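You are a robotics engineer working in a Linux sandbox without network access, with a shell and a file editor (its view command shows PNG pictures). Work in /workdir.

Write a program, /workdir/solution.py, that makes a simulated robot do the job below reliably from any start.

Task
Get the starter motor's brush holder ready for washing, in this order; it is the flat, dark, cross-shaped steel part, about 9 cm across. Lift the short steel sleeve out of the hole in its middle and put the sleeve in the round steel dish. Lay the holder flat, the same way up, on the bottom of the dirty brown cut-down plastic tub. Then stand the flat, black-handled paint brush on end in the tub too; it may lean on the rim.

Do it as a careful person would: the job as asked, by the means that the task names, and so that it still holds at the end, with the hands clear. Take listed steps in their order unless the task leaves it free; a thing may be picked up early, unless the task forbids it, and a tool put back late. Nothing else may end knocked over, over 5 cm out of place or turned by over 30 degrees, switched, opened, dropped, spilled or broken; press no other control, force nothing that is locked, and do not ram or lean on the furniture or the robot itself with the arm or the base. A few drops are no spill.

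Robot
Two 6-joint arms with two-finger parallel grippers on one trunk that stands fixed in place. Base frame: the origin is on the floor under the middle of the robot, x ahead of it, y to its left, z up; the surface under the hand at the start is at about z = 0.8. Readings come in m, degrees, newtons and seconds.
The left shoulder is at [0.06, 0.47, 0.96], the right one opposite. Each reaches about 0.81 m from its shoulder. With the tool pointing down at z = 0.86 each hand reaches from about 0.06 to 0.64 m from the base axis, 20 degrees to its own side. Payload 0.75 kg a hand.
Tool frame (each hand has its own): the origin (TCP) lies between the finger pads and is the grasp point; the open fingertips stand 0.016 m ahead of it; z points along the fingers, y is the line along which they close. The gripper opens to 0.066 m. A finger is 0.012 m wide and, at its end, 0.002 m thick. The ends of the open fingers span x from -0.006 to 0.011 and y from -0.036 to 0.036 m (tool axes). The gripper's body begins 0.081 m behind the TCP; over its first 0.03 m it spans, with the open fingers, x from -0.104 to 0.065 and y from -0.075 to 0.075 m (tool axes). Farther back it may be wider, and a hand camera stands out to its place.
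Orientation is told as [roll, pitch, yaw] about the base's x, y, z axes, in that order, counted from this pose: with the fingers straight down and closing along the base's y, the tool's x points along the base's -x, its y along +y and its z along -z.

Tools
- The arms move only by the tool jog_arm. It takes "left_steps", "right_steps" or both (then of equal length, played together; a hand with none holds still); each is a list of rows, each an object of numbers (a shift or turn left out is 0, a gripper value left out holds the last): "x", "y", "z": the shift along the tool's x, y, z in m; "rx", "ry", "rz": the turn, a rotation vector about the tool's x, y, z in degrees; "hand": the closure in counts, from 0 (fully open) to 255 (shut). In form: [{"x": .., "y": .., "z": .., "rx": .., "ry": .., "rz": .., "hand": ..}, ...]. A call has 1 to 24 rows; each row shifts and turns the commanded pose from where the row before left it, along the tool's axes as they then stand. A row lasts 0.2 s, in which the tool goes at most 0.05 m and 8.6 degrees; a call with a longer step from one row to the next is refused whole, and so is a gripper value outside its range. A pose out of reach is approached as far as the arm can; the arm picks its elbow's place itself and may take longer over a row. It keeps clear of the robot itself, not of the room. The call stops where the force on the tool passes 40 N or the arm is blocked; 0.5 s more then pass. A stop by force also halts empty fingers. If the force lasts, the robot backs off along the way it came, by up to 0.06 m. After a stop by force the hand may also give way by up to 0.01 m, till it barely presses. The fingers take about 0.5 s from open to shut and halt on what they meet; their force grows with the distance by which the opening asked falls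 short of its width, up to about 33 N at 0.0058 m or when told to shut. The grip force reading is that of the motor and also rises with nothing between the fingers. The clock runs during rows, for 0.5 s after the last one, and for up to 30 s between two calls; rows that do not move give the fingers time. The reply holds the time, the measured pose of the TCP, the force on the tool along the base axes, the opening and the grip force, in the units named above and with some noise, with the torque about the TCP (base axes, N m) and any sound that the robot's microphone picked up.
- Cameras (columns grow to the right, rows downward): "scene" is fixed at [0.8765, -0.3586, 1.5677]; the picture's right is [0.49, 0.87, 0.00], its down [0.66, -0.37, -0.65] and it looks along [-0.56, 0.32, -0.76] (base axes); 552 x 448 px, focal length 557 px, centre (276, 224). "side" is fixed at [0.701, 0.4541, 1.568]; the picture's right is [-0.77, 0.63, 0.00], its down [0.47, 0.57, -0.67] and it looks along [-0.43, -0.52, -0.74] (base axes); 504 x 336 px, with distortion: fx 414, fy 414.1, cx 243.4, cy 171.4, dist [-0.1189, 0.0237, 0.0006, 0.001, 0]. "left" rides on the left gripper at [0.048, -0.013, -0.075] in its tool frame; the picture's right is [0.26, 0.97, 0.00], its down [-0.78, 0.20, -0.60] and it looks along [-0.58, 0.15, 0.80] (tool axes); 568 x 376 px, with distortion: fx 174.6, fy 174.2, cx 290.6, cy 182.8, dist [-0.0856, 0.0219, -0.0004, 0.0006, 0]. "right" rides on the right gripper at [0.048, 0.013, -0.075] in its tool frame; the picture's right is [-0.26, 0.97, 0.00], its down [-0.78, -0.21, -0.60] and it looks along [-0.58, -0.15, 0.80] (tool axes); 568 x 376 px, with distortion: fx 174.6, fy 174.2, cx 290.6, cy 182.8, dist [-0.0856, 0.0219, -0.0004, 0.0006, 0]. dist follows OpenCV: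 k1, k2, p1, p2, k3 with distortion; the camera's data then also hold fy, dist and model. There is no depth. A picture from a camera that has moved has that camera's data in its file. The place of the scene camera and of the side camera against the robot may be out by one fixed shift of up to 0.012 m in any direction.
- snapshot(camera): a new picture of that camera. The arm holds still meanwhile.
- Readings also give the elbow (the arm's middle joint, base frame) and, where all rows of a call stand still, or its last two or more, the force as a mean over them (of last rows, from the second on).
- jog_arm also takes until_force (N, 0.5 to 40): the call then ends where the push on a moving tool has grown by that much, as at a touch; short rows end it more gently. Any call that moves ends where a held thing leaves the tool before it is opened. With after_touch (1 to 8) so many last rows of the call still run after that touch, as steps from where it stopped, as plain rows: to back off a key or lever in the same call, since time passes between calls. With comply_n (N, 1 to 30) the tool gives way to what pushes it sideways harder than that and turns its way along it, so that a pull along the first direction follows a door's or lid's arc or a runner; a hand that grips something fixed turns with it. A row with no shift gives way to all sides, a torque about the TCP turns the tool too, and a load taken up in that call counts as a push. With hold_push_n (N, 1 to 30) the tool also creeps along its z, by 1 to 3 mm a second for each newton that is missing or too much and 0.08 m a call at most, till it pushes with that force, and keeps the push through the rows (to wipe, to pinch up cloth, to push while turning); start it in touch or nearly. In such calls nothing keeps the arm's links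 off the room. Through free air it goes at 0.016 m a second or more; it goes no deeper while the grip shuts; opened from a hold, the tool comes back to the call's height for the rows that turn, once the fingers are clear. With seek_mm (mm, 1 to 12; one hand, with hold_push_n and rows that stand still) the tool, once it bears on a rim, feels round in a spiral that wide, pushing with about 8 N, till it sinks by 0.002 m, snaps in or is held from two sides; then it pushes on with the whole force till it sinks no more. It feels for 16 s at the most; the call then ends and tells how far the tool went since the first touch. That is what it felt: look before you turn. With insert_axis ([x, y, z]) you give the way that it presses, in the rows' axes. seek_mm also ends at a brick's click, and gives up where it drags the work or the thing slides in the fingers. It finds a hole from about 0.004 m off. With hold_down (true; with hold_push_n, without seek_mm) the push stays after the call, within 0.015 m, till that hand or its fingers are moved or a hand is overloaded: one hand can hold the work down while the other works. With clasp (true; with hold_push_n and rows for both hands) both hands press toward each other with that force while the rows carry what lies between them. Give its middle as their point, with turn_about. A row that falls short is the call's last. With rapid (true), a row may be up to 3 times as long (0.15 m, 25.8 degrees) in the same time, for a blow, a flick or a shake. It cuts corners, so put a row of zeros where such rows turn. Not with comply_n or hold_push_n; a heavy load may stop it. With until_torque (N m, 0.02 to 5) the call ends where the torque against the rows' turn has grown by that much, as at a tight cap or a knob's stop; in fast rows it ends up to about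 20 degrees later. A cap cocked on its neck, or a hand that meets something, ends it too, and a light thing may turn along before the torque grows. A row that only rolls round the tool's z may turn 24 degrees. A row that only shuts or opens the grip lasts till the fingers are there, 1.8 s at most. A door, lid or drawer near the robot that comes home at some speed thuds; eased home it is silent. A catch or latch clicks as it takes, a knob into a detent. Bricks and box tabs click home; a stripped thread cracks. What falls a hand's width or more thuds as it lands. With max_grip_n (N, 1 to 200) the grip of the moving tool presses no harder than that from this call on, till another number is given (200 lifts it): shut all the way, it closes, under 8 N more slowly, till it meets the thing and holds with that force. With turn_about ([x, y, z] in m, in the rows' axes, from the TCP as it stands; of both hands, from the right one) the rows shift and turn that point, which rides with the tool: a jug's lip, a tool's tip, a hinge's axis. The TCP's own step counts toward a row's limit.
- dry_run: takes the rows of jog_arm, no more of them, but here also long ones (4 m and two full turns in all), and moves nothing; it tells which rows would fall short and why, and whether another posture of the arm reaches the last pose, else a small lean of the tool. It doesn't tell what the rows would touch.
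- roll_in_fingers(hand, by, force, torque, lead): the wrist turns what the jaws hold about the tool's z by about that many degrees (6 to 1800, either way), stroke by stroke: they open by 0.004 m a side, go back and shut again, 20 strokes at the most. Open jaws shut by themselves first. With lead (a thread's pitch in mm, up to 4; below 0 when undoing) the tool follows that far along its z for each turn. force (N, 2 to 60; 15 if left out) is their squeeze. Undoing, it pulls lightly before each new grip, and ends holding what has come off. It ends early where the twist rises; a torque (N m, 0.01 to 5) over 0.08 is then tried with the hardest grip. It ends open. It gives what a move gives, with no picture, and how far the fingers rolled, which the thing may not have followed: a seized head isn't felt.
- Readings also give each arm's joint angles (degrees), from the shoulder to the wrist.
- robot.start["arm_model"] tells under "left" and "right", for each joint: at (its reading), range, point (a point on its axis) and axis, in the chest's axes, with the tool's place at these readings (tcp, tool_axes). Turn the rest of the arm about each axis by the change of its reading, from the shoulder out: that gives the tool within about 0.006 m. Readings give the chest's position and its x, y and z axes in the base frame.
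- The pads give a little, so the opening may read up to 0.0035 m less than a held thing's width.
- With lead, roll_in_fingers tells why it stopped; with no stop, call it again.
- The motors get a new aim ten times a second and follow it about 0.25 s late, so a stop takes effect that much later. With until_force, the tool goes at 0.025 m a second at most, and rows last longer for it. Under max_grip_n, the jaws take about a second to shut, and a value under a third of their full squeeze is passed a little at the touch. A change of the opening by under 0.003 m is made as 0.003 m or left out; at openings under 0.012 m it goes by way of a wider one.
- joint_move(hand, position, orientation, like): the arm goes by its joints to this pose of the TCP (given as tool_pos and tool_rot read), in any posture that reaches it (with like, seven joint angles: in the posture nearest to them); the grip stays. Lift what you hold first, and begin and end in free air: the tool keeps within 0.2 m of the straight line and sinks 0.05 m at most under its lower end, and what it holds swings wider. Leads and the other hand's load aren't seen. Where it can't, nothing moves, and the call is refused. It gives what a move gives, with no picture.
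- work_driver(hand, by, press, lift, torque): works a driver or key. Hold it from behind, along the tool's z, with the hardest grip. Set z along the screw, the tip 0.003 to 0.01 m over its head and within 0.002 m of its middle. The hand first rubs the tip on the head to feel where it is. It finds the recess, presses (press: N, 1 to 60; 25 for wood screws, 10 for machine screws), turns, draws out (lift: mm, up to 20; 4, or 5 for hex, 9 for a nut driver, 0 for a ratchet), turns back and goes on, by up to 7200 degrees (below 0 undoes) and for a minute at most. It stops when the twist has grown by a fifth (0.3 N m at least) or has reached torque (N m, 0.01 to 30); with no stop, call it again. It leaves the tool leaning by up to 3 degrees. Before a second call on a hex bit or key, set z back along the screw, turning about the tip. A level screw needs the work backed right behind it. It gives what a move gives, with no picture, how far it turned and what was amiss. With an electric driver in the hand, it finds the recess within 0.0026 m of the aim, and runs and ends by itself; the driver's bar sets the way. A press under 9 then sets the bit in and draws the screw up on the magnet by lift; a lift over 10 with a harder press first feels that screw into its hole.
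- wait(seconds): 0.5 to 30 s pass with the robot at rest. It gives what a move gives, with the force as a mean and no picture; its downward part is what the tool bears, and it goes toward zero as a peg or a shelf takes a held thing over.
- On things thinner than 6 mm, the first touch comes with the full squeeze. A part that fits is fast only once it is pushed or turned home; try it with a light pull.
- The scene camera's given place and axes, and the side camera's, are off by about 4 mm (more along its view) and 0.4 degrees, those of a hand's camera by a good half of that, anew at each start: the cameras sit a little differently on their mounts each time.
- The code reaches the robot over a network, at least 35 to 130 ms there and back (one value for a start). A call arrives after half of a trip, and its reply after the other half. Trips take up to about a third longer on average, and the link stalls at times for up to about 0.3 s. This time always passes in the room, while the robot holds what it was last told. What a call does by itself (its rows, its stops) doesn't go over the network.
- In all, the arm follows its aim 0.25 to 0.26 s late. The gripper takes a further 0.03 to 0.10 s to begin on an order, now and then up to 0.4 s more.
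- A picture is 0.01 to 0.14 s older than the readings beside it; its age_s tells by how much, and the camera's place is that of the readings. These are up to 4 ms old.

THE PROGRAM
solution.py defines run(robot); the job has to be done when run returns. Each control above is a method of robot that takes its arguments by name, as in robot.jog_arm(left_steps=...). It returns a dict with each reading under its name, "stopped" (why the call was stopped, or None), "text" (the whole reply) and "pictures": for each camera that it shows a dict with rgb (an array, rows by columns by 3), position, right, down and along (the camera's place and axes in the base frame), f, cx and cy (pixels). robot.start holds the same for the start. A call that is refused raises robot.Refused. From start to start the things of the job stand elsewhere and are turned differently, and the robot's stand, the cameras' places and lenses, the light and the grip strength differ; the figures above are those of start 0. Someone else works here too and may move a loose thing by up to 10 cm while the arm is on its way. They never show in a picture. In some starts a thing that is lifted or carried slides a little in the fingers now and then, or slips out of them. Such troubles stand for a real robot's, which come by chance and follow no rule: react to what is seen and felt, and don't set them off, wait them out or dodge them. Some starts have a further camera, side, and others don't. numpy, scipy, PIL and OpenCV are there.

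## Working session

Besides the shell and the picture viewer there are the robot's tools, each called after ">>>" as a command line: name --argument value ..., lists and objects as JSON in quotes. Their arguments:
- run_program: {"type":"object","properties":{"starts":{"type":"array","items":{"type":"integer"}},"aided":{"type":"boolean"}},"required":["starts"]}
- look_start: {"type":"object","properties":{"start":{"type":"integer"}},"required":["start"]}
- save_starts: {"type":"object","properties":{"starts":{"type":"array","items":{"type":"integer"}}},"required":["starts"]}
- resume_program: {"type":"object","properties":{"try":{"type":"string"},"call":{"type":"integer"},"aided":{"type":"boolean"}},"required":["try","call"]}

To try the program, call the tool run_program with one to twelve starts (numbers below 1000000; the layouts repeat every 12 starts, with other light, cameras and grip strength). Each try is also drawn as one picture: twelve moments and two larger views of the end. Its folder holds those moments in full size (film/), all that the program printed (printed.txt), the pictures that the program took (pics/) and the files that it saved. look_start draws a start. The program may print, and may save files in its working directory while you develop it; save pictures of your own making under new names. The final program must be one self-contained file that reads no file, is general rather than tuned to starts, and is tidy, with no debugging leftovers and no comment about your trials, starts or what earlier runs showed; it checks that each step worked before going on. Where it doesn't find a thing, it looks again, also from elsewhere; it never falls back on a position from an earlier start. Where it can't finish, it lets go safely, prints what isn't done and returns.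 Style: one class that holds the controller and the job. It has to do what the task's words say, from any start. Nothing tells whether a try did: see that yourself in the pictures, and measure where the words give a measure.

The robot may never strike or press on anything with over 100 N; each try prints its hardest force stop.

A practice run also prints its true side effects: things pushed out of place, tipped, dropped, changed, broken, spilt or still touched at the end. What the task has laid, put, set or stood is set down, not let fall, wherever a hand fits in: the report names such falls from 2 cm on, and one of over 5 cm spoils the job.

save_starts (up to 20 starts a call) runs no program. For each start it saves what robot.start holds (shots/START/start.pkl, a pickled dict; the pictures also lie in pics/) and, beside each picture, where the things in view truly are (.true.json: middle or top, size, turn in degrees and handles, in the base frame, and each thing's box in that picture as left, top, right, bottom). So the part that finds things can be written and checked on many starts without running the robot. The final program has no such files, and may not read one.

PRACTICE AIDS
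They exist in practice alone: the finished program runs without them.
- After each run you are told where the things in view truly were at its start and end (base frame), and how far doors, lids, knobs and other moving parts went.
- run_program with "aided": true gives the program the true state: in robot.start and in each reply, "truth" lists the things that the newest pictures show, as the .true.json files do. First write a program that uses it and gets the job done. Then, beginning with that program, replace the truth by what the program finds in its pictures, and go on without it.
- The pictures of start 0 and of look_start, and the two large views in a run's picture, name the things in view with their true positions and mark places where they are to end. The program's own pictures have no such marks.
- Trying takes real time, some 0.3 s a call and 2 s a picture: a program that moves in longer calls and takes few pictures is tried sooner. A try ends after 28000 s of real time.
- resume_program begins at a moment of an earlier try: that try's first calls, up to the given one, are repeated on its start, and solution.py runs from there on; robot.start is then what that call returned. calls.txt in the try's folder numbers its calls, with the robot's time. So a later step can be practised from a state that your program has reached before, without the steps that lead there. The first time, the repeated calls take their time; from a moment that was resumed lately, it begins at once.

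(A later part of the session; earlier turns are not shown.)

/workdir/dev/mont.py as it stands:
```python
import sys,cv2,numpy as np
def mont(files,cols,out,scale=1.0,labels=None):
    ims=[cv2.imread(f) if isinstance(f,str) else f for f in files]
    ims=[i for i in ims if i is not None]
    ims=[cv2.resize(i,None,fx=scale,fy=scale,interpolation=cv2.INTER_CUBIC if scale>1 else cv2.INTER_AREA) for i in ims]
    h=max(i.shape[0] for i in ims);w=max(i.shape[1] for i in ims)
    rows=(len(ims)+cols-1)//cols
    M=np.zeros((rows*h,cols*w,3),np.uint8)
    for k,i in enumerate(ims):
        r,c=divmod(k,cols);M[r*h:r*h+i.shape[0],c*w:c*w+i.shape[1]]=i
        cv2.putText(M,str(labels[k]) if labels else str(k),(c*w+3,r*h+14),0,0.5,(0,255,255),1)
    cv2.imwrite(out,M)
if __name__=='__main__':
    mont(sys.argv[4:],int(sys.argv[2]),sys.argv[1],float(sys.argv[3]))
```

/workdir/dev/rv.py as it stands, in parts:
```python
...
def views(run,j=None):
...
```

```bash
cd /workdir && sed -n '/PLAN holder/,/ 32 swing/p' runs/011_start16/log.txt | cut -c1-180; grep "find tub rall" runs/011_start16/log.txt | head -2; cat > /tmp/z.py <<'E'
import sys;sys.path.insert(0,'/workdir/dev')
from rv import *
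ims=[];L=[]
for run,cs in (('011_start13',(65,68,72)),('011_start14',(57,60,64)),('011_start20',(59,62,69))):
    for v in views(run):
        if v.call in cs:
            ims.append((255*(v.bgr[:200,130:450]/255.)**.6).astype(np.uint8));L.append(f'{run} {v.call}')
mont(ims,3,'/tmp/m.png',2.1,L)
E
python /tmp/z.py
```

```text
PLAN holder left side 0 tilt 30 x [0.9 0.  0.5] pick 0.01 place 1.41 0.1s
 21 swing    l t45 at [399.   5. 896.] err [ 2.1 -1.1  1.2] [0.3 0.8 0.5] q [  64.   37.   69.  -31.   64. -104.] F [-7.8, 18.0, -1.6] w 0.0337 
 22 look left
      find holder r0.03 0.86/1.00 [417.5   0.9 801.6] yaw -1.6 slope 1.3 next [] 0.1s
 23 straight l t47 at [416.  -1. 854.] err [ 1.6 -1.3  2.8] [0.1 0.5 0.2] q [  63.   43.   67.  -33.   59. -105.] F [-2.3, 5.5, 4.2] w 0.0337 
 24 look left
      find holder r0.03 0.77/1.00 [416.3  -0.  800.8] yaw -1.6 slope 1.9 next [] 0.1s
 25 straight l t49 at [439.  -0. 825.] err [ 0.1  1.1 -0.6] [-0.  -0.3  0. ] q [  61.   47.   64.  -33.   57. -106.] F [-8.8, 15.0, 3.1] w 0.0337 
 26 look left
      find holder r0.03 0.71/0.98 [415.5  -0.2 800. ] yaw -1.7 slope 2.6 next [] 0.1s
         TRUE holder [0.414, 0.0, 0.806] yaw -91.0 tilt 0 z [0.8, 0.813]
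 27 straight l t52 at [444.  -3. 806.] err [ 0.9 -1.8  3.6] [-0.4  0.1 -0.1] q [  60.   51.   62.  -33.   56. -106.] F [-10.9, 18.3, 4.7] w 0.0337 
         TRUE holder [0.414, -0.002, 0.806] yaw -91.0 tilt 0 z [0.8, 0.813]
 29 grip 0.000 l t56 at [446.  -3. 806.] err [1.2 0.1 0.2] [-0.   0.   0.2] q [  60.   51.   62.  -33.   56. -106.] F [-0.3, 0.6, -0.9] w 0.0168 
         TRUE holder [0.412, 0.002, 0.821] yaw -91.0 tilt 2 z [0.814, 0.829]
 30 straight l t58 at [444.   1. 821.] err [  1.4   3.6 -11.2] [ 1.1 -0.5  0.5] q [  60.   50.   61.  -32.   60. -108.] F [-0.4, 0.2, -9.0] w 0.0168 
         TRUE holder [0.413, 0.004, 0.863] yaw -91.0 tilt 3 z [0.855, 0.872]
 31 straight l t60 at [445.   3. 863.] err [  0.3   1.9 -10.7] [ 1.1 -0.3  0.5] q [  60.   47.   57.  -31.   66. -112.] F [0.9, 0.5, -9.4] w 0.0168 
         TRUE holder [0.522, 0.042, 0.893] yaw -119.0 tilt 2 z [0.886, 0.901]
         TRUE tub [0.603, 0.018, 0.85] yaw -99.0 tilt 17 z [0.795, 0.905]
 32 swing    l t62 at [548.  27. 891.] err [-1.9 -0.8 -7.1] [ 0.1 -0.4  0.1] q [  45.   46.   54.   -9.   52. -162.] F [-15.9, 14.8, -3.1] w 0.0168 
PLAN holder left side 0 tilt 26 x [0.9 0.  0.4] pick 0.00 place 10.77 0.1s
 39 swing    l t75 at [397.  38. 894.] err [ 1.6  1.  -0.5] [0.1 0.2 0.1] q [  57.   26.   88.  -17.   44. -144.] F [11.7, -15.8, -4.2] w 0.0337 
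 40 look left
      find holder r0.03 0.85/1.00 [408.8  32.4 798.8] yaw -29.6 slope 0.9 next [] 0.1s
 41 straight l t77 at [407.  33. 851.] err [1.  0.6 2.6] [-0.2  0.3 -0.3] q [  56.   31.   88.  -20.   39. -140.] F [-8.5, 13.0, 2.0] w 0.0337 
 42 look left
      find holder r0.03 0.83/1.00 [407.9  31.3 798.6] yaw -29.7 slope 2.1 next [] 0.1s
 43 straight l t80 at [427.  19. 824.] err [-0.3  0.1  0.6] [-0.1  0.1 -0.1] q [  56.   38.   82.  -21.   39. -140.] F [-9.5, 14.2, 1.9] w 0.0337 
 44 look left
      find holder r0.03 0.73/0.98 [407.9  31.1 798.6] yaw -29.9 slope 3.1 next [] 0.1s
         TRUE holder [0.407, 0.03, 0.806] yaw -117.0 tilt 0 z [0.8, 0.813]
 45 straight l t82 at [434.  17. 804.] err [ 2.  -0.4  3.3] [ 0.1  0.2 -0. ] q [  56.   41.   79.  -22.   39. -140.] F [-11.2, 14.7, 4.0] w 0.0337 
 47 grip 0.000 l t86 at [435.  16. 805.] err [ 0.6 -0.2  0.8] [ 0.   0.1 -0. ] q [  56.   41.   79.  -22.   39. -140.] F [-2.6, 4.3, 0.2] w 0.0168 
         TRUE holder [0.406, 0.031, 0.83] yaw -117.0 tilt 0 z [0.824, 0.837]
 48 straight l t88 at [433.  17. 828.] err [ 1.8  1.2 -2.2] [0.2 0.1 0.1] q [  56.   39.   78.  -21.   42. -142.] F [2.3, -4.7, -8.4] w 0.0168 
         TRUE holder [0.406, 0.031, 0.844] yaw -118.0 tilt 0 z [0.837, 0.85]
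 49 straight l t90 at [433.  17. 841.] err [-0.1  0.6 -2.7] [-0.1 -0.1  0.4] q [  56.   38.   78.  -20.   44. -144.] F [0.0, -0.5, -9.2] w 0.0168 
         TRUE holder [0.432, 0.003, 0.879] yaw 43.0 tilt 50 z [0.845, 0.913]
         TRUE holder [0.406, 0.032, 0.857] yaw -162.0 tilt 3 z [0.848, 0.865]
 51 swing    l t100 at [414.   4. 852.] err [0.8 0.7 0.4] [ 0.1  0.  -0.3] q [ 48.  36.  79.  16.  43. 144.] F [11.4, -13.8, -3.6] w 0.0168 
         TRUE holder [0.407, 0.033, 0.807] yaw -161.0 tilt 0 z [0.8, 0.813]
 52 straight l t104 at [414.   5. 802.] err [1.4 1.2 1.9] [ 0.1 -0.  -0.1] q [ 48.  40.  81.  19.  36. 140.] F [-1.2, 3.1, 9.0] w 0.0168 
 54 grip 0.034 l t107 at [415.   4. 802.] err [ 0.1 -0.4  0.3] [0.1 0.1 0.1] q [ 48.  40.  81.  19.  36. 140.] F [-2.6, 3.2, -1.3] w 0.0337 
 55 straight l t109 at [414.   4. 841.] err [-0.4 -0.8 -1.8] [-0.4 -0.3  0.1] q [ 48.  37.  79.  17.  42. 143.] F [-0.9, -0.1, -9.0] w 0.0337 
SETBACK the holder has to be taken in another grasp
ATTEMPT holder
PLAN holder left side 0 tilt 26 x [0.9 0.  0.4] pick 0.00 place 10.77 0.1s
 56 swing    l t111 at [401.  43. 894.] err [-2.   0.1 -1.4] [-0.3 -0.3  0.2] q [ 46.  26.  87.  17.  45. 141.] F [11.5, -13.6, -5.0] w 0.0337 
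 57 look left
      find holder r0.03 0.79/1.00 [406.3  34.4 796.6] yaw -73.5 slope 1.5 next [] 0.1s
 58 straight l t113 at [404.  37. 844.] err [-1.3  1.4 -2.6] [-0.2 -0.4 -0.2] q [ 48.  31.  88.  16.  39. 144.] F [-0.6, 2.7, 4.8] w 0.0337 
 59 look left
      find holder r0.03 0.86/1.00 [405.6  32.8 796.4] yaw -73.7 slope 1.7 next [] 0.1s
 60 straight l t116 at [412.  12. 820.] err [ 0.5  1.9 -0.3] [-0.1 -0.2  0.1] q [ 49.  37.  82.  15.  38. 145.] F [-10.5, 11.9, 3.0] w 0.0337 
 61 look left
      find holder r0.03 0.68/0.98 [406.5  32.4 796.6] yaw -73.8 slope 3.9 next [] 0.1s
         TRUE holder [0.408, 0.031, 0.806] yaw -161.0 tilt 0 z [0.8, 0.813]
 62 straight l t118 at [416.   4. 802.] err [ 1.7 -1.1  4.2] [ 0.1  0.2 -0. ] q [ 50.  40.  81.  11.  36. 148.] F [-9.3, 13.0, 7.4] w 0.0337 
 64 grip 0.000 l t122 at [416.   4. 802.] err [-0.3 -0.2  0.3] [ 0.  -0.  -0.1] q [ 50.  40.  81.  11.  36. 148.] F [-0.2, 0.3, 0.1] w 0.0168 
         TRUE holder [0.405, 0.03, 0.83] yaw -161.0 tilt 1 z [0.823, 0.837]
 65 straight l t124 at [413.   4. 826.] err [ 0.2 -0.3 -2.1] [ 0.2 -0.2 -0.1] q [ 50.  38.  80.  10.  39. 150.] F [2.9, -3.6, -9.2] w 0.0168 
         TRUE holder [0.404, 0.03, 0.848] yaw -161.0 tilt 1 z [0.841, 0.855]
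 66 straight l t126 at [412.   4. 843.] err [-0.6  0.3 -1.3] [-0.   0.   0.1] q [ 50.  36.  79.   9.  42. 150.] F [0.5, 1.2, -9.3] w 0.0168 
         TRUE holder [0.406, 0.03, 0.855] yaw -163.0 tilt 3 z [0.846, 0.864]
 67 swing    l t127 at [413.   3. 851.] err [-0.1 -0.3 -0.9] [-0.  -0.1 -0.2] q [ 49.  36.  79.  17.  43. 144.] F [1.4, -2.6, -9.0] w 0.0168 
         TRUE holder [0.407, 0.031, 0.807] yaw -162.0 tilt 2 z [0.799, 0.815]
 68 straight l t131 at [414.   4. 803.] err [0.4 0.2 3.1] [0.3 0.2 0.1] q [ 49.  40.  81.  19.  36. 140.] F [2.6, -2.3, 6.9] w 0.0165 
         TRUE holder [0.406, 0.031, 0.806] yaw -162.0 tilt 0 z [0.8, 0.813]
 70 grip 0.034 l t134 at [413.   4. 804.] err [-1.  -0.3  0.4] [-0.2  0.1  0.1] q [ 49.  40.  81.  20.  36. 140.] F [4.0, -6.2, -1.3] w 0.0337 
 71 straight l t136 at [412.   5. 842.] err [-0.5  1.3  0. ] [ 0.2 -0.2  0.1] q [ 49.  36.  80.  17.  41. 143.] F [-0.2, -0.1, -9.4] w 0.0337 
SETBACK the holder has to be taken in another grasp
ATTEMPT holder
PLAN holder left side 0 tilt 26 x [0.9 0.  0.4] pick 0.00 place 10.77 0.1s
 72 swing    l t138 at [403.  42. 897.] err [ 0.2 -0.3  2.3] [-0.1  0.3 -0.1] q [ 46.  26.  87.  18.  45. 141.] F [12.2, -15.3, -4.1] w 0.0337 
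 73 look left
      find holder r0.03 0.83/1.00 [405.7  33.  796.1] yaw -74.1 slope 1.0 next [] 0.1s
 74 straight l t140 at [405.  33. 848.] err [-0.  -1.   1.7] [0.1 0.2 0. ] q [ 48.  31.  88.  17.  39. 142.] F [1.6, -0.1, 6.5] w 0.0337 
 75 look left
      find holder r0.03 0.85/1.00 [405.   31.3 796.2] yaw -74.2 slope 2.1 next [] 0.1s
 76 straight l t143 at [411.  10. 819.] err [ 0.9  1.1 -0.5] [-0.  -0.2 -0.1] q [ 49.  37.  83.  14.  37. 145.] F [-10.3, 12.9, 3.5] w 0.0337 
 77 look left
      find holder r0.03 0.68/0.98 [405.8  30.5 796.9] yaw -74.3 slope 3.1 next [] 0.1s
         TRUE holder [0.407, 0.029, 0.806] yaw -161.0 tilt 0 z [0.8, 0.813]
 78 straight l t145 at [414.   4. 802.] err [0.7 0.5 3.7] [0.5 0.3 0. ] q [ 50.  40.  81.  12.  36. 146.] F [-10.9, 14.5, 5.8] w 0.0337 
 80 grip 0.000 l t149 at [413.   4. 802.] err [-0.6  0.4  0.1] [0.1 0.  0.2] q [ 50.  40.  82.  12.  35. 146.] F [4.1, -5.4, 0.1] w 0.0168 
         TRUE holder [0.405, 0.03, 0.831] yaw -163.0 tilt 1 z [0.824, 0.837]
 81 straight l t152 at [412.   5. 826.] err [-0.7  2.2 -2.5] [-0.  -0.3  0.1] q [ 50.  38.  80.  12.  39. 147.] F [-0.3, -0.2, -8.7] w 0.0168 
         TRUE holder [0.404, 0.032, 0.846] yaw -163.0 tilt 1 z [0.839, 0.853]
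 82 straight l t153 at [411.   6. 841.] err [-0.5  1.8 -3.2] [ 0.1 -0.4  0.2] q [ 50.  36.  80.  11.  42. 148.] F [-0.2, 0.6, -9.8] w 0.0168 
         TRUE holder [0.405, 0.031, 0.854] yaw -163.0 tilt 3 z [0.845, 0.862]
 83 swing    l t154 at [411.   6. 849.] err [-1.7  1.8 -2.7] [ 0.1 -0.5  0.2] q [ 49.  36.  80.  16.  43. 144.] F [0.5, -1.5, -9.3] w 0.0168 
         TRUE holder [0.406, 0.029, 0.807] yaw -163.0 tilt 2 z [0.8, 0.815]
 84 straight l t158 at [412.   4. 803.] err [-1.  -0.1  2.8] [0.1 0.  0.3] q [ 49.  40.  81.  19.  37. 140.] F [1.2, -1.9, 5.6] w 0.0168 
         TRUE holder [0.406, 0.029, 0.806] yaw -163.0 tilt 0 z [0.8, 0.813]
 86 grip 0.034 l t161 at [412.   4. 803.] err [-0.3  0.2 -0.1] [-0.   0.   0.1] q [ 49.  40.  81.  19.  36. 140.] F [4.1, -5.0, -3.6] w 0.0337 
 87 straight l t163 at [411.   5. 842.] err [-1.   1.6 -0.2] [ 0.1 -0.3  0. ] q [ 49.  36.  80.  17.  42. 143.] F [-0.5, 0.1, -8.6] w 0.0337 
SETBACK the holder has to be taken in another grasp
ATTEMPT holder
PLAN holder left side 0 tilt 26 x [0.9 0.  0.4] pick 0.00 place 10.77 0.1s
 88 swing    l t165 at [401.  42. 896.] err [-1.8 -0.1  1. ] [-0.   0.  -0.2] q [ 46.  26.  87.  17.  45. 142.] F [11.8, -13.6, -3.1] w 0.0337 
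 89 look left
      find holder r0.03 0.84/1.00 [405.2  31.1 795.9] yaw -74.8 slope 1.2 next [] 0.1s
 90 straight l t167 at [404.  33. 847.] err [-0.1  1.   1.6] [0.1 0.1 0.4] q [ 48.  31.  87.  17.  40. 141.] F [-8.7, 11.2, 3.7] w 0.0337 
 91 look left
      find holder r0.03 0.84/1.00 [404.4  29.6 795.9] yaw -74.9 slope 1.5 next [] 0.1s
 92 straight l t169 at [409.   8. 820.] err [-0.8  0.7 -0.2] [ 0.1 -0.3 -0.1] q [ 49.  38.  82.  15.  38. 144.] F [-10.2, 13.0, 2.8] w 0.0337 
 93 look left
      find holder r0.03 0.71/0.97 [405.   28.8 796.4] yaw -75.0 slope 3.0 next [] 0.1s
         TRUE holder [0.407, 0.027, 0.806] yaw -162.0 tilt 0 z [0.8, 0.813]
 94 straight l t172 at [413.   1. 801.] err [ 0.8 -1.   4. ] [ 0.   0.4 -0.1] q [ 50.  41.  79.  14.  38. 145.] F [-11.9, 14.1, 5.4] w 0.0337 
 96 grip 0.000 l t176 at [413.   1. 801.] err [0.3 0.2 0.2] [ 0.1 -0.1 -0.1] q [ 50.  41.  79.  14.  38. 146.] F [1.3, -2.9, 0.0] w 0.0168 
         TRUE holder [0.403, 0.027, 0.83] yaw -163.0 tilt 1 z [0.823, 0.837]
 97 straight l t178 at [411.   2. 824.] err [-1.   1.5 -2.9] [-0.1 -0.2 -0.4] q [ 50.  39.  78.  13.  42. 147.] F [0.7, 0.6, -9.4] w 0.0168 
         TRUE holder [0.401, 0.028, 0.847] yaw -163.0 tilt 1 z [0.839, 0.854]
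 98 straight l t180 at [409.   2. 841.] err [-2.   0.7 -2.1] [-0.4 -0.5  0.1] q [ 50.  37.  77.  12.  45. 148.] F [-1.3, -0.6, -9.1] w 0.0168 
         TRUE holder [0.406, 0.031, 0.854] yaw -163.0 tilt 3 z [0.845, 0.863]
 99 swing    l t181 at [413.   5. 850.] err [ 0.2  1.4 -2.2] [-0.1 -0.3 -0.2] q [ 48.  36.  79.  17.  43. 144.] F [14.5, -16.7, -4.6] w 0.0168 
         TRUE holder [0.407, 0.029, 0.807] yaw -162.0 tilt 1 z [0.8, 0.814]
100 straight l t185 at [414.   4. 802.] err [ 0.9 -0.1  2. ] [-0.1  0.1 -0.1] q [ 48.  40.  81.  19.  37. 140.] F [2.3, -3.3, 6.9] w 0.0168 
         TRUE holder [0.409, 0.029, 0.806] yaw -162.0 tilt 0 z [0.8, 0.813]
102 grip 0.034 l t188 at [414.   3. 802.] err [-0.5 -0.2  0. ] [-0.  -0.   0.1] q [ 49.  40.  81.  19.  37. 140.] F [4.2, -3.4, -1.8] w 0.0337 
103 straight l t190 at [413.   3. 842.] err [-0.7 -0.6 -0.1] [-0.3 -0.3 -0. ] q [ 49.  37.  79.  17.  42. 143.] F [-0.3, -0.5, -8.5] w 0.0337 
SETBACK the holder has to be taken in another grasp
ATTEMPT holder
PLAN holder left side 0 tilt 26 x [0.9 0.  0.4] pick 0.00 place 10.77 0.1s
104 swing    l t192 at [403.  41. 897.] err [ 0.6 -1.5  1.8] [-0.2 -0.2 -0. ] q [ 46.  26.  86.  17.  46. 142.] F [13.0, -13.3, -3.2] w 0.0337 
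105 look left
      find holder r0.03 0.79/1.00 [408.3  31.6 795.8] yaw -73.8 slope 1.0 next [] 0.1s
106 straight l t194 at [406.  35. 842.] err [-1.1  2.8 -4.1] [-0.3 -0.5 -0.4] q [ 47.  32.  88.  17.  39. 142.] F [3.2, -1.5, 5.4] w 0.0337 
107 look left
      find holder r0.03 0.86/1.00 [407.1  29.6 796.3] yaw -73.9 slope 1.3 next [] 0.1s
108 straight l t196 at [413.   6. 821.] err [-0.  -1.1  0.7] [ 0.  -0.3 -0.1] q [ 49.  38.  81.  15.  39. 145.] F [-9.4, 12.1, 3.4] w 0.0337 
109 look left
      find holder r0.03 0.70/1.00 [408.4  29.3 796.8] yaw -73.9 slope 2.6 next [] 0.1s
110 straight l t199 at [416.   2. 802.] err [-0.5 -0.1  3.5] [ 0.   0.4 -0.2] q [ 50.  41.  80.  14.  36. 146.] F [-9.6, 12.7, 5.8] w 0.0337 
112 grip 0.000 l t203 at [416.   2. 802.] err [0.2 0.1 0. ] [ 0.2 -0.  -0.3] q [ 50.  41.  80.  14.  36. 146.] F [8.8, -10.4, 0.2] w 0.0168 
         TRUE holder [0.408, 0.029, 0.831] yaw -162.0 tilt 0 z [0.825, 0.838]
113 straight l t205 at [416.   2. 826.] err [ 0.6  1.  -1.9] [ 0.2 -0.  -0.1] q [ 50.  38.  79.  12.  40. 148.] F [-0.1, 0.4, -7.9] w 0.0168 
         TRUE holder [0.408, 0.029, 0.846] yaw -162.0 tilt 0 z [0.839, 0.853]
114 straight l t207 at [415.   2. 841.] err [-0.6 -0.1 -2.9] [0.  0.  0.2] q [ 50.  37.  78.  12.  42. 148.] F [0.2, 0.3, -9.9] w 0.0168 
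         TRUE holder [0.407, 0.031, 0.855] yaw -163.0 tilt 2 z [0.847, 0.863]
115 swing    l t208 at [414.   4. 851.] err [ 0.6 -0.2 -1.5] [ 0.2 -0.2 -0.2] q [ 49.  36.  79.  16.  43. 144.] F [8.0, -9.4, -6.7] w 0.0168 
         TRUE holder [0.407, 0.03, 0.807] yaw -162.0 tilt 1 z [0.8, 0.814]
116 straight l t212 at [414.   3. 802.] err [ 0.5 -0.6  2.1] [ 0.2 -0.1 -0.1] q [ 49.  40.  81.  19.  37. 141.] F [-1.1, 1.4, 6.3] w 0.0168 
118 grip 0.034 l t215 at [414.   2. 804.] err [ 0.5 -1.1  1.5] [-0.2  0.1 -0. ] q [ 49.  40.  80.  19.  37. 141.] F [-2.6, 2.7, -1.9] w 0.0337 
119 straight l t217 at [414.   1. 843.] err [ 0.3 -1.1  0.7] [ 0.1  0.3 -0. ] q [ 49.  37.  79.  17.  42. 143.] F [2.1, -2.1, -8.3] w 0.0337 
SETBACK the holder has to be taken in another grasp
ATTEMPT holder
PLAN holder left side 0 tilt 26 x [0.9 0.  0.4] pick 0.00 place 10.77 0.1s
120 swing    l t219 at [402.  43. 897.] err [-0.8  0.2  2. ] [-0.2  0.2  0.1] q [ 46.  26.  87.  18.  45. 141.] F [6.0, -7.9, -5.6] w 0.0337 
121 look left
      find holder r0.03 0.84/1.00 [406.4  31.6 795.8] yaw -74.3 slope 1.0 next [] 0.1s
122 straight l t221 at [405.  32. 845.] err [-0.2 -1.  -0.6] [-0.2  0.  -0. ] q [ 48.  32.  88.  17.  39. 142.] F [2.9, -1.9, 5.2] w 0.0337 
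123 look left
      find holder r0.03 0.86/1.00 [405.5  30.3 796.1] yaw -74.5 slope 1.3 next [] 0.1s
124 straight l t223 at [412.   7. 820.] err [ 0.5 -0.9  0.3] [0.1 0.1 0. ] q [ 49.  38.  82.  16.  38. 144.] F [-10.3, 12.6, 3.4] w 0.0337 
125 look left
      find holder r0.03 0.70/1.00 [406.3  29.6 796.6] yaw -74.6 slope 3.0 next [] 0.1s
         TRUE holder [0.407, 0.028, 0.806] yaw -162.0 tilt 0 z [0.8, 0.813]
126 straight l t226 at [415.   1. 801.] err [ 1.6 -1.9  3.7] [ 0.3  0.4 -0.1] q [ 50.  41.  80.  13.  36. 146.] F [-10.3, 12.6, 4.6] w 0.0337 
128 grip 0.000 l t230 at [414.  -0. 802.] err [-1.  -0.9  0.8] [-0.1  0.   0.2] q [ 50.  41.  80.  13.  36. 146.] F [2.8, -4.2, -0.4] w 0.0168 
         TRUE holder [0.405, 0.029, 0.829] yaw -163.0 tilt 1 z [0.822, 0.835]
129 straight l t232 at [412.   1. 824.] err [-0.1 -0.3 -3.7] [-0.1 -0.1  0.2] q [ 50.  38.  79.  12.  40. 147.] F [-0.1, -0.1, -9.5] w 0.0168 
         TRUE holder [0.405, 0.03, 0.844] yaw -163.0 tilt 1 z [0.837, 0.851]
130 straight l t234 at [413.   1. 840.] err [ 0.9  0.1 -4.3] [ 0.1 -0.5  0.1] q [ 50.  37.  78.  11.  42. 148.] F [0.4, 0.4, -9.9] w 0.0168 
         TRUE holder [0.408, 0.031, 0.854] yaw -163.0 tilt 3 z [0.845, 0.863]
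131 swing    l t235 at [415.   3. 850.] err [ 2.3 -0.8 -2. ] [-0.1 -0.3 -0.1] q [ 48.  36.  78.  16.  43. 144.] F [13.4, -15.5, -7.3] w 0.0168 
         TRUE holder [0.407, 0.032, 0.807] yaw -162.0 tilt 1 z [0.8, 0.815]
132 straight l t238 at [414.   3. 802.] err [ 1.2 -0.4  2.4] [-0.2  0.  -0.2] q [ 48.  40.  80.  19.  37. 140.] F [1.2, 0.9, 8.9] w 0.0168 
134 grip 0.034 l t242 at [415.   3. 803.] err [0.5 0.  0.3] [ 0.1 -0.1 -0.2] q [ 48.  40.  80.  19.  37. 141.] F [-4.7, 4.1, -1.8] w 0.0337 
135 straight l t244 at [416.   2. 844.] err [ 0.8 -1.6  1.9] [0.1 0.3 0.2] q [ 48.  37.  79.  17.  42. 143.] F [1.7, -3.0, -8.2] w 0.0337 
SETBACK the holder has to be taken in another grasp
ATTEMPT holder
PLAN holder left side 0 tilt 26 x [0.9 0.  0.4] pick 0.00 place 10.77 0.1s
136 swing    l t246 at [404.  42. 898.] err [ 1.2 -0.8  3. ] [ 0.1  0.4 -0.1] q [ 46.  26.  87.  17.  45. 142.] F [12.4, -13.7, -3.3] w 0.0337 
137 look left
      find holder r0.03 0.82/1.00 [406.8  34.2 796.1] yaw -74.4 slope 0.5 next [] 0.1s
138 straight l t248 at [404.  37. 843.] err [-2.   1.7 -3.4] [-0.5 -0.3 -0.4] q [ 47.  31.  88.  19.  39. 140.] F [0.3, 0.8, 5.5] w 0.0337 
139 look left
      find holder r0.03 0.86/1.00 [405.5  32.3 796.3] yaw -74.6 slope 1.8 next [] 0.1s
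140 straight l t250 at [412.   8. 821.] err [ 1.1 -1.8  0.9] [ 0.1  0.1 -0. ] q [ 49.  38.  81.  15.  38. 145.] F [-11.7, 14.3, 2.9] w 0.0337 
141 look left
      find holder r0.03 0.70/1.00 [406.6  32.1 796.6] yaw -74.5 slope 3.0 next [] 0.1s
142 straight l t253 at [415.   4. 801.] err [ 0.5 -1.4  3.8] [0.2 0.5 0. ] q [ 50.  40.  80.  14.  37. 145.] F [-10.4, 12.8, 5.6] w 0.0337 
144 grip 0.000 l t257 at [415.   3. 802.] err [ 0.1 -0.5  0.3] [ 0.1  0.1 -0. ] q [ 50.  40.  80.  14.  37. 145.] F [1.0, -1.2, 0.1] w 0.0168 
         TRUE holder [0.406, 0.031, 0.83] yaw -163.0 tilt 1 z [0.823, 0.837]
145 straight l t259 at [414.   4. 825.] err [ 0.4  0.2 -2.4] [ 0.  -0.4 -0. ] q [ 50.  38.  78.  12.  41. 147.] F [0.1, 1.2, -9.3] w 0.0168 
         TRUE holder [0.405, 0.031, 0.846] yaw -163.0 tilt 1 z [0.839, 0.853]
146 straight l t260 at [413.   4. 841.] err [-0.4 -0.3 -2.9] [-0.   0.1  0.1] q [ 50.  37.  78.  12.  43. 148.] F [2.4, -3.0, -9.4] w 0.0168 
         TRUE holder [0.407, 0.032, 0.854] yaw -163.0 tilt 3 z [0.845, 0.863]
147 swing    l t262 at [414.   4. 850.] err [ 1.   0.7 -2.2] [ 0.1 -0.4 -0.2] q [ 49.  36.  79.  16.  43. 144.] F [14.7, -17.4, -5.3] w 0.0168 
         TRUE holder [0.407, 0.031, 0.807] yaw -162.0 tilt 1 z [0.8, 0.814]
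148 straight l t266 at [414.   3. 802.] err [ 1.2 -0.5  1.9] [ 0.   0.1 -0.1] q [ 48.  40.  81.  19.  36. 140.] F [2.5, -3.3, 6.1] w 0.0168 
150 grip 0.034 l t269 at [415.   3. 803.] err [ 0.5 -0.3  1.4] [ 0.1 -0.  -0. ] q [ 48.  40.  81.  19.  37. 141.] F [-6.4, 6.6, -3.4] w 0.0337 
151 straight l t271 at [416.   1. 842.] err [ 1.  -2.  -0.4] [-0.1  0.2  0.2] q [ 49.  37.  79.  17.  42. 143.] F [-0.3, 0.3, -8.5] w 0.0337 
SETBACK the holder has to be taken in another grasp
ATTEMPT holder
PLAN holder left side 0 tilt 26 x [0.9 0.  0.4] pick 0.00 place 10.77 0.1s
152 swing    l t272 at [404.  42. 898.] err [ 0.9 -0.4  3.1] [0.4 0.6 0.1] q [ 46.  25.  88.  17.  45. 142.] F [12.7, -13.0, -4.2] w 0.0337 
153 look left
      find holder r0.03 0.84/1.00 [406.1  33.4 795.9] yaw -74.3 slope 0.5 next [] 0.1s
154 straight l t275 at [407.  34. 848.] err [ 1.5 -0.9  2. ] [0.1 0.  0.1] q [ 47.  31.  88.  18.  39. 141.] F [2.0, -1.0, 6.4] w 0.0337 
155 look left
      find holder r0.03 0.82/1.00 [405.3  31.9 796.1] yaw -74.3 slope 1.5 next [] 0.1s
156 straight l t277 at [411.   8. 820.] err [ 0.2 -1.1  0.1] [-0.1 -0.   0.1] q [ 49.  38.  82.  16.  38. 144.] F [-7.7, 10.5, 3.4] w 0.0337 
157 look left
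      find holder r0.03 0.70/0.98 [406.1  31.2 796.6] yaw -74.4 slope 2.6 next [] 0.1s
158 straight l t280 at [415.   3. 802.] err [ 1.1 -1.4  3.6] [0.3 0.2 0.1] q [ 50.  40.  81.  14.  36. 145.] F [-8.8, 13.3, 7.3] w 0.0337 
160 grip 0.000 l t284 at [414.   3. 802.] err [-0.4  0.   0.3] [-0.1 -0.2  0. ] q [ 50.  40.  81.  14.  36. 145.] F [-3.2, 3.6, -0.3] w 0.0168 
         TRUE holder [0.404, 0.032, 0.83] yaw -163.0 tilt 1 z [0.823, 0.837]
161 straight l t286 at [412.   5. 825.] err [-0.8  1.4 -2.8] [-0.2 -0.5  0.1] q [ 50.  38.  80.  13.  40. 146.] F [3.6, -3.4, -8.9] w 0.0168 
         TRUE holder [0.403, 0.033, 0.845] yaw -163.0 tilt 1 z [0.838, 0.853]
162 straight l t288 at [410.   5. 840.] err [-1.6  0.6 -4. ] [-0.4 -0.5  0.1] q [ 50.  36.  79.  12.  43. 147.] F [0.2, 0.6, -9.6] w 0.0168 
         TRUE holder [0.406, 0.03, 0.855] yaw -163.0 tilt 3 z [0.847, 0.864]
163 swing    l t289 at [413.   3. 851.] err [-0.  -0.9 -1.2] [-0.1 -0.3 -0. ] q [ 49.  36.  78.  16.  43. 144.] F [9.3, -12.1, -6.4] w 0.0168 
         TRUE holder [0.407, 0.031, 0.807] yaw -162.0 tilt 1 z [0.8, 0.814]
164 straight l t292 at [414.   3. 803.] err [ 1.1 -0.8  2.7] [ 0.3  0.2 -0.2] q [ 49.  40.  81.  19.  36. 141.] F [-0.7, 1.5, 6.4] w 0.0168 
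166 grip 0.034 l t296 at [414.   3. 803.] err [0.2 0.3 0.1] [ 0.  -0.1 -0.3] q [ 49.  40.  81.  19.  36. 141.] F [-1.7, 1.3, -2.3] w 0.0337 
167 straight l t298 at [413.   3. 841.] err [-1.   0.1 -1.3] [-0.4 -0.3 -0. ] q [ 49.  37.  79.  17.  42. 144.] F [0.6, -1.4, -7.9] w 0.0337 
SETBACK the holder has to be taken in another grasp
168 swing    l t302 at [ 280.  398. 1034.] err [ 0.1 -2.   4.4] [ 0.9 -1.4 -0.2] q [ 17. -24. 116.   1.  87.   2.] F [10.5, -3.2, 4.3] w 0.0337 
169 look scene
      find tub rall 0.85/1.00 [552.1  26.7 807.4] yaw -0.2 slope 0.0 next [1.42, 0.89] 0.1s
      find tub rall 0.87/0.96 [545.6  22.4 812.5] yaw -0.6 slope 1.1 next [1.05, 0.98] 0.1s
```

View /tmp/m.png

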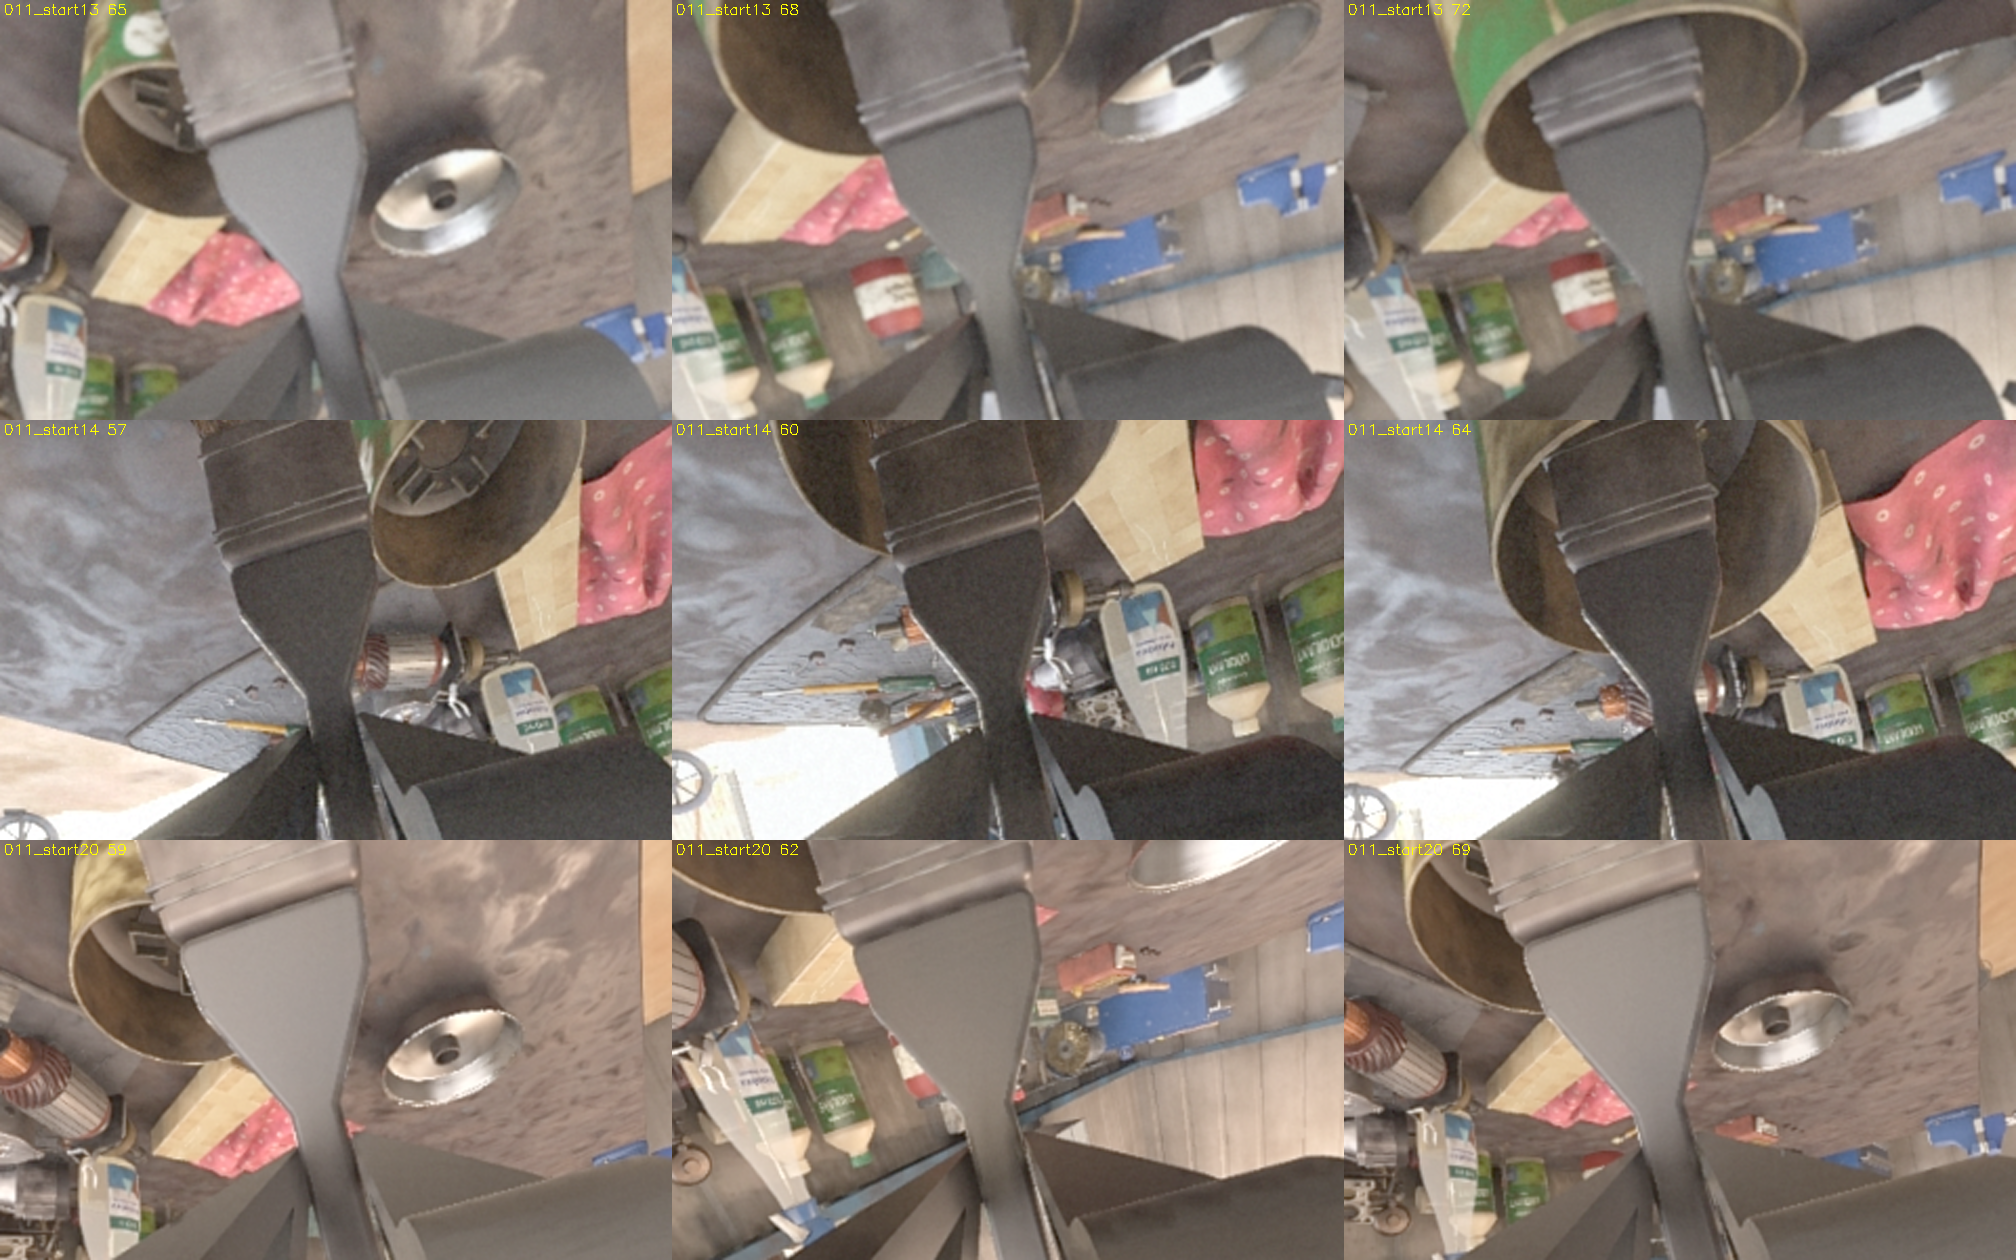

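```bash
cd /workdir && grep -E "straight|swing|grip" runs/011_start16/log.txt | head -16 | cut -c1-150; sed -n '26,32p' runs/011_start16/calls.txt | cut -c1-400; echo; cat runs/01*/log.txt runs/009*/log.txt | grep -E "straight|swing" | awk '{s=$0; sub(/.*err \[/,"",s); sub(/\].*/,"",s); n=split(s,a," "); if (a[3]<-6) print FILENAME,$0}' | cut -c1-130 | head -30
```

```text
  1 swing    r t9 at [ 278. -402. 1033.] err [-1.7 -2.2  2.6] [-0.9 -0.8 -0.3] q [ 16. -25. 116.   1.  87.   1.] F [11.0, 4.4, 6.7] w 0.066 
  2 swing    l t13 at [408.   5. 889.] err [-0.2 -0.8 -0.5] [ 0.1 -0.1  0.1] q [ 48.  38.  64.  15.  63. -46.] F [-14.0, 13.6, 1.1] w 0.0459 
  4 straight l t15 at [410.   4. 833.] err [-2.5  0.1 -2.4] [ 0.3  0.4 -0. ] q [ 49.  44.  65.  13.  58. -49.] F [-9.5, 10.8, 3.5] w 0.0459 
  6 straight l t17 at [413.   0. 823.] err [ 1.4 -1.8  2.7] [-0.3 -0.1  0.4] q [ 49.  45.  65.  14.  56. -50.] F [2.0, -2.6, 5.7] w 0.0459 
  8 straight l t19 at [412.   1. 807.] err [ 1.  -1.   2.6] [-0.3 -0.4  0.1] q [ 49.  46.  67.  14.  54. -50.] F [1.7, -2.8, 7.4] w 0.0459 
 10 grip 0.000 l t23 at [412.   1. 807.] err [-0.2  0.   0.1] [0.  0.1 0.1] q [ 49.  46.  67.  14.  54. -50.] F [-1.8, 2.3, -0.3] w 0.0297 
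 11 straight l t25 at [411.   2. 829.] err [ 0.4  0.4 -5. ] [ 0.2  0.6 -0.4] q [ 49.  44.  64.  13.  58. -48.] F [0.3, 0.3, -8.6] w 0.0297 
 12 straight l t27 at [410.   2. 849.] err [-1.2  0.2 -4.9] [ 0.6  0.4 -0.1] q [ 49.  43.  62.  13.  62. -47.] F [0.2, 0.2, -9.1] w 0.0297 
 13 swing    l t30 at [381. 249. 873.] err [-0.8 -1.7  2.4] [ 0.  -0.8 -0.4] q [ 29.   5. 122.  18.  37. -44.] F [12.3, -8.1, -4.2] w 0.0297 
 15 straight l t32 at [383. 246. 836.] err [ 0.5 -1.4  3.4] [ 0.  -0.9 -0.5] q [ 31.  10. 123.  14.  30. -40.] F [2.3, -0.6, 5.8] w 0.0297 
 16 straight l t34 at [384. 244. 823.] err [ 1.7 -3.7  7.3] [-0.2 -1.1  0.1] q [ 31.  12. 123.  15.  28. -42.] F [0.2, 0.3, 14.8] w 0.0297 
 18 grip 0.046 l t38 at [383. 244. 824.] err [-0.7 -0.2  0.2] [ 0.2  0.  -0.1] q [ 31.  12. 123.  16.  28. -42.] F [2.1, -2.2, -5.4] w 0.0455 
 19 straight l t40 at [380. 245. 869.] err [-1.3 -1.   1.1] [ 0.3 -0.1 -0. ] q [ 32.   6. 120.  11.  37. -37.] F [-0.4, 0.8, -10.2] w 0.0455 
 21 swing    l t45 at [399.   5. 896.] err [ 2.1 -1.1  1.2] [0.3 0.8 0.5] q [  64.   37.   69.  -31.   64. -104.] F [-7.8, 18.0, -1.6] w 0.0337 
 23 straight l t47 at [416.  -1. 854.] err [ 1.6 -1.3  2.8] [0.1 0.5 0.2] q [  63.   43.   67.  -33.   59. -105.] F [-2.3, 5.5, 4.2] w 0.0337 
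 25 straight l t49 at [439.  -0. 825.] err [ 0.1  1.1 -0.6] [-0.  -0.3  0. ] q [  61.   47.   64.  -33.   57. -106.] F [-8.8, 15.0, 3.1] w 0.0337 
26 49.2 s snapshot
27 51.8 s jog_arm
28 53.0 s jog_arm
29 55.6 s jog_arm
30 58.0 s jog_arm
31 60.1 s jog_arm
32 62.3 s jog_arm

-  11 straight l t25 at [402. -99. 821.] err [ -4.    2.9 -13.4] [ 0.9  1.1 -0.4] q [ 53.  55.  51.  28.  50. -50.] F [0.8, -1.1, 
-  12 straight l t27 at [399. -96. 842.] err [ -2.8   3.6 -12.9] [ 0.8  1.3 -0.6] q [ 53.  53.  49.  26.  54. -48.] F [1.4, -2.3, 
-  32 straight r t64 at [ 433. -106.  823.] err [-2.2  1.1 -6.9] [-0.2 -0.5 -0.6] q [  54.   32.   92.  -33.   44. -103.] F [3.2, 
-  33 straight r t66 at [ 432. -107.  866.] err [-0.5 -0.6 -8.3] [-0.6 -0.6 -0.4] q [  54.   28.   90.  -29.   51. -108.] F [1.7, 
-  42 straight r t82 at [563. -82. 822.] err [ -1.5  -1.9 -11.6] [-0.4 -1.1 -0. ] q [  41.   46.   66.  -15.   42. -150.] F [-0.9,
-  43 straight r t84 at [551. -87. 892.] err [ 0.7 -0.6 -8.3] [-0.  -0.7 -0.2] q [  42.   38.   67.  -13.   48. -152.] F [12.2, 10
-  57 straight r t110 at [ 553. -357.  828.] err [-0.5  1.5 -7. ] [0.2 0.6 0.1] q [ 6. 47. 61. 15. 84. 48.] F [1.6, -0.5, -8.8] w 
-  79 swing    r t163 at [ 402. -292.  845.] err [ -89.4 -169.8 -137.2] [ 109.9   66.  -113.5] q [ 38.  55.  60. -22. 121. 154.] F
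-  30 straight l t60 at [438.  -1. 821.] err [ -1.    0.3 -11.9] [ 0.5 -0.4  0.5] q [  61.   49.   62.  -32.   58. -107.] F [1.0, 
-  31 straight l t62 at [438.   0. 850.] err [  0.1   1.7 -11.9] [ 1.  -0.4  0.5] q [  61.   47.   60.  -31.   63. -110.] F [0.8, 
-  40 straight l t78 at [580.   1. 815.] err [ -2.    0.6 -15.8] [-0.1 -0.8  0.1] q [  44.   66.   29.   -6.   57. -165.] F [15.0,
-  41 straight l t80 at [572.  10. 885.] err [  1.5   0.7 -13.4] [ 0.1 -0.9  0.3] q [  44.   57.   32.   -6.   63. -165.] F [20.6,
-  56 straight r t111 at [ 453. -122.  828.] err [-2.9  1.  -8.3] [-0.3 -0.5  0.3] q [ 53.  37.  83. -33.  57. -86.] F [4.2, 4.0, 
-  57 straight r t113 at [ 450. -122.  864.] err [-3.6  0.  -9.1] [-0.7 -0.8 -0.1] q [ 53.  34.  81. -31.  63. -90.] F [0.4, -1.6,
-  63 straight r t129 at [509.  19. 966.] err [ -0.9  -0.1 -16.2] [ 0.2  0.7 -1.1] q [ 61.  40.  68. -72.  48.  91.] F [6.0, 11.7,
-  74 straight r t143 at [402.  21. 945.] err [-0.1  1.1 -7.9] [-0.   0.4 -0.9] q [  75.   43.   86. -103.   72.  119.] F [6.9, 18
-  11 straight l t26 at [360. -45. 833.] err [-0.6  2.3 -6.1] [ 0.3  1.  -0.2] q [ 56.  45.  63.  14.  57. -39.] F [-2.4, 2.5, -7.
-  12 straight l t27 at [358. -43. 841.] err [-1.5  2.3 -7.6] [ 0.4  0.9 -0.2] q [ 56.  45.  62.  14.  60. -38.] F [-1.5, 1.2, -9.
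-  32 straight r t64 at [390. -59. 823.] err [-2.4 -2.8 -9.3] [-0.8 -0.3  0. ] q [ 62.  35.  87. -34.  51. -96.] F [-1.0, -2.9, -9
-  33 straight r t65 at [388. -61. 848.] err [-1.6 -2.5 -8.6] [-0.8 -0.6 -0.2] q [ 62.  33.  85. -32.  55. -99.] F [0.1, -3.0, -9.
-  42 straight r t82 at [531. -21. 825.] err [-0.3 -1.  -8. ] [-0.2 -0.7  0.3] q [  48.   53.   50.  -14.   55. -157.] F [-6.4, -8
-  43 straight r t84 at [520. -21. 887.] err [ -0.2  -0.8 -13.9] [-0.3 -1.5 -0.1] q [  48.   49.   47.  -13.   64. -159.] F [-2.5,
-  59 swing    r t116 at [ 489.  -58. 1028.] err [ 0.3 -1.2 -6.6] [-0.4 -0.6  0.3] q [ 32.  19. 100. 105.  38.  61.] F [-13.9, -7.
-  82 swing    r t172 at [ 303. -101.  862.] err [-182.1  -13.4 -114.7] [105.5 -71.1  92.3] q [ 41.  56.  54.  37. 114.  26.] F [0
- 112 straight r t233 at [472. -69. 992.] err [ 0.3  2.9 -8.5] [0.  1.  0.6] q [  35.   56.   89.  154.  108. -167.] F [11.7, 8.2,
- 127 straight r t286 at [ 446. -135.  973.] err [-50.2 -57.4 -37.3] [ 15.6 -21.4  -0.4] q [ 49.  61.   8. -24. 126. -36.] F [5.6,
- 132 swing    r t297 at [ 459.  -84. 1006.] err [-10.9 -42.2 -26.4] [-1.4  6.2 -4. ] q [ 52.  57.   6. -22. 115. -28.] F [17.4, 2
- 133 straight r t298 at [454. -86. 999.] err [ -4.5  -2.2 -29.1] [-1.   1.6 -0.4] q [ 52.  58.   6. -22. 116. -28.] F [21.2, 26.3
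- 134 straight r t300 at [452. -86. 997.] err [ -2.6  -0.2 -31.2] [-0.7  0.4  0.1] q [ 52.  58.   6. -21. 117. -28.] F [20.2, 25.9
- 135 straight r t302 at [449. -85. 998.] err [ -2.8   0.9 -28.8] [-0.6 -0.1 -0.1] q [ 52.  58.   6. -21. 117. -28.] F [19.8, 24.3
```

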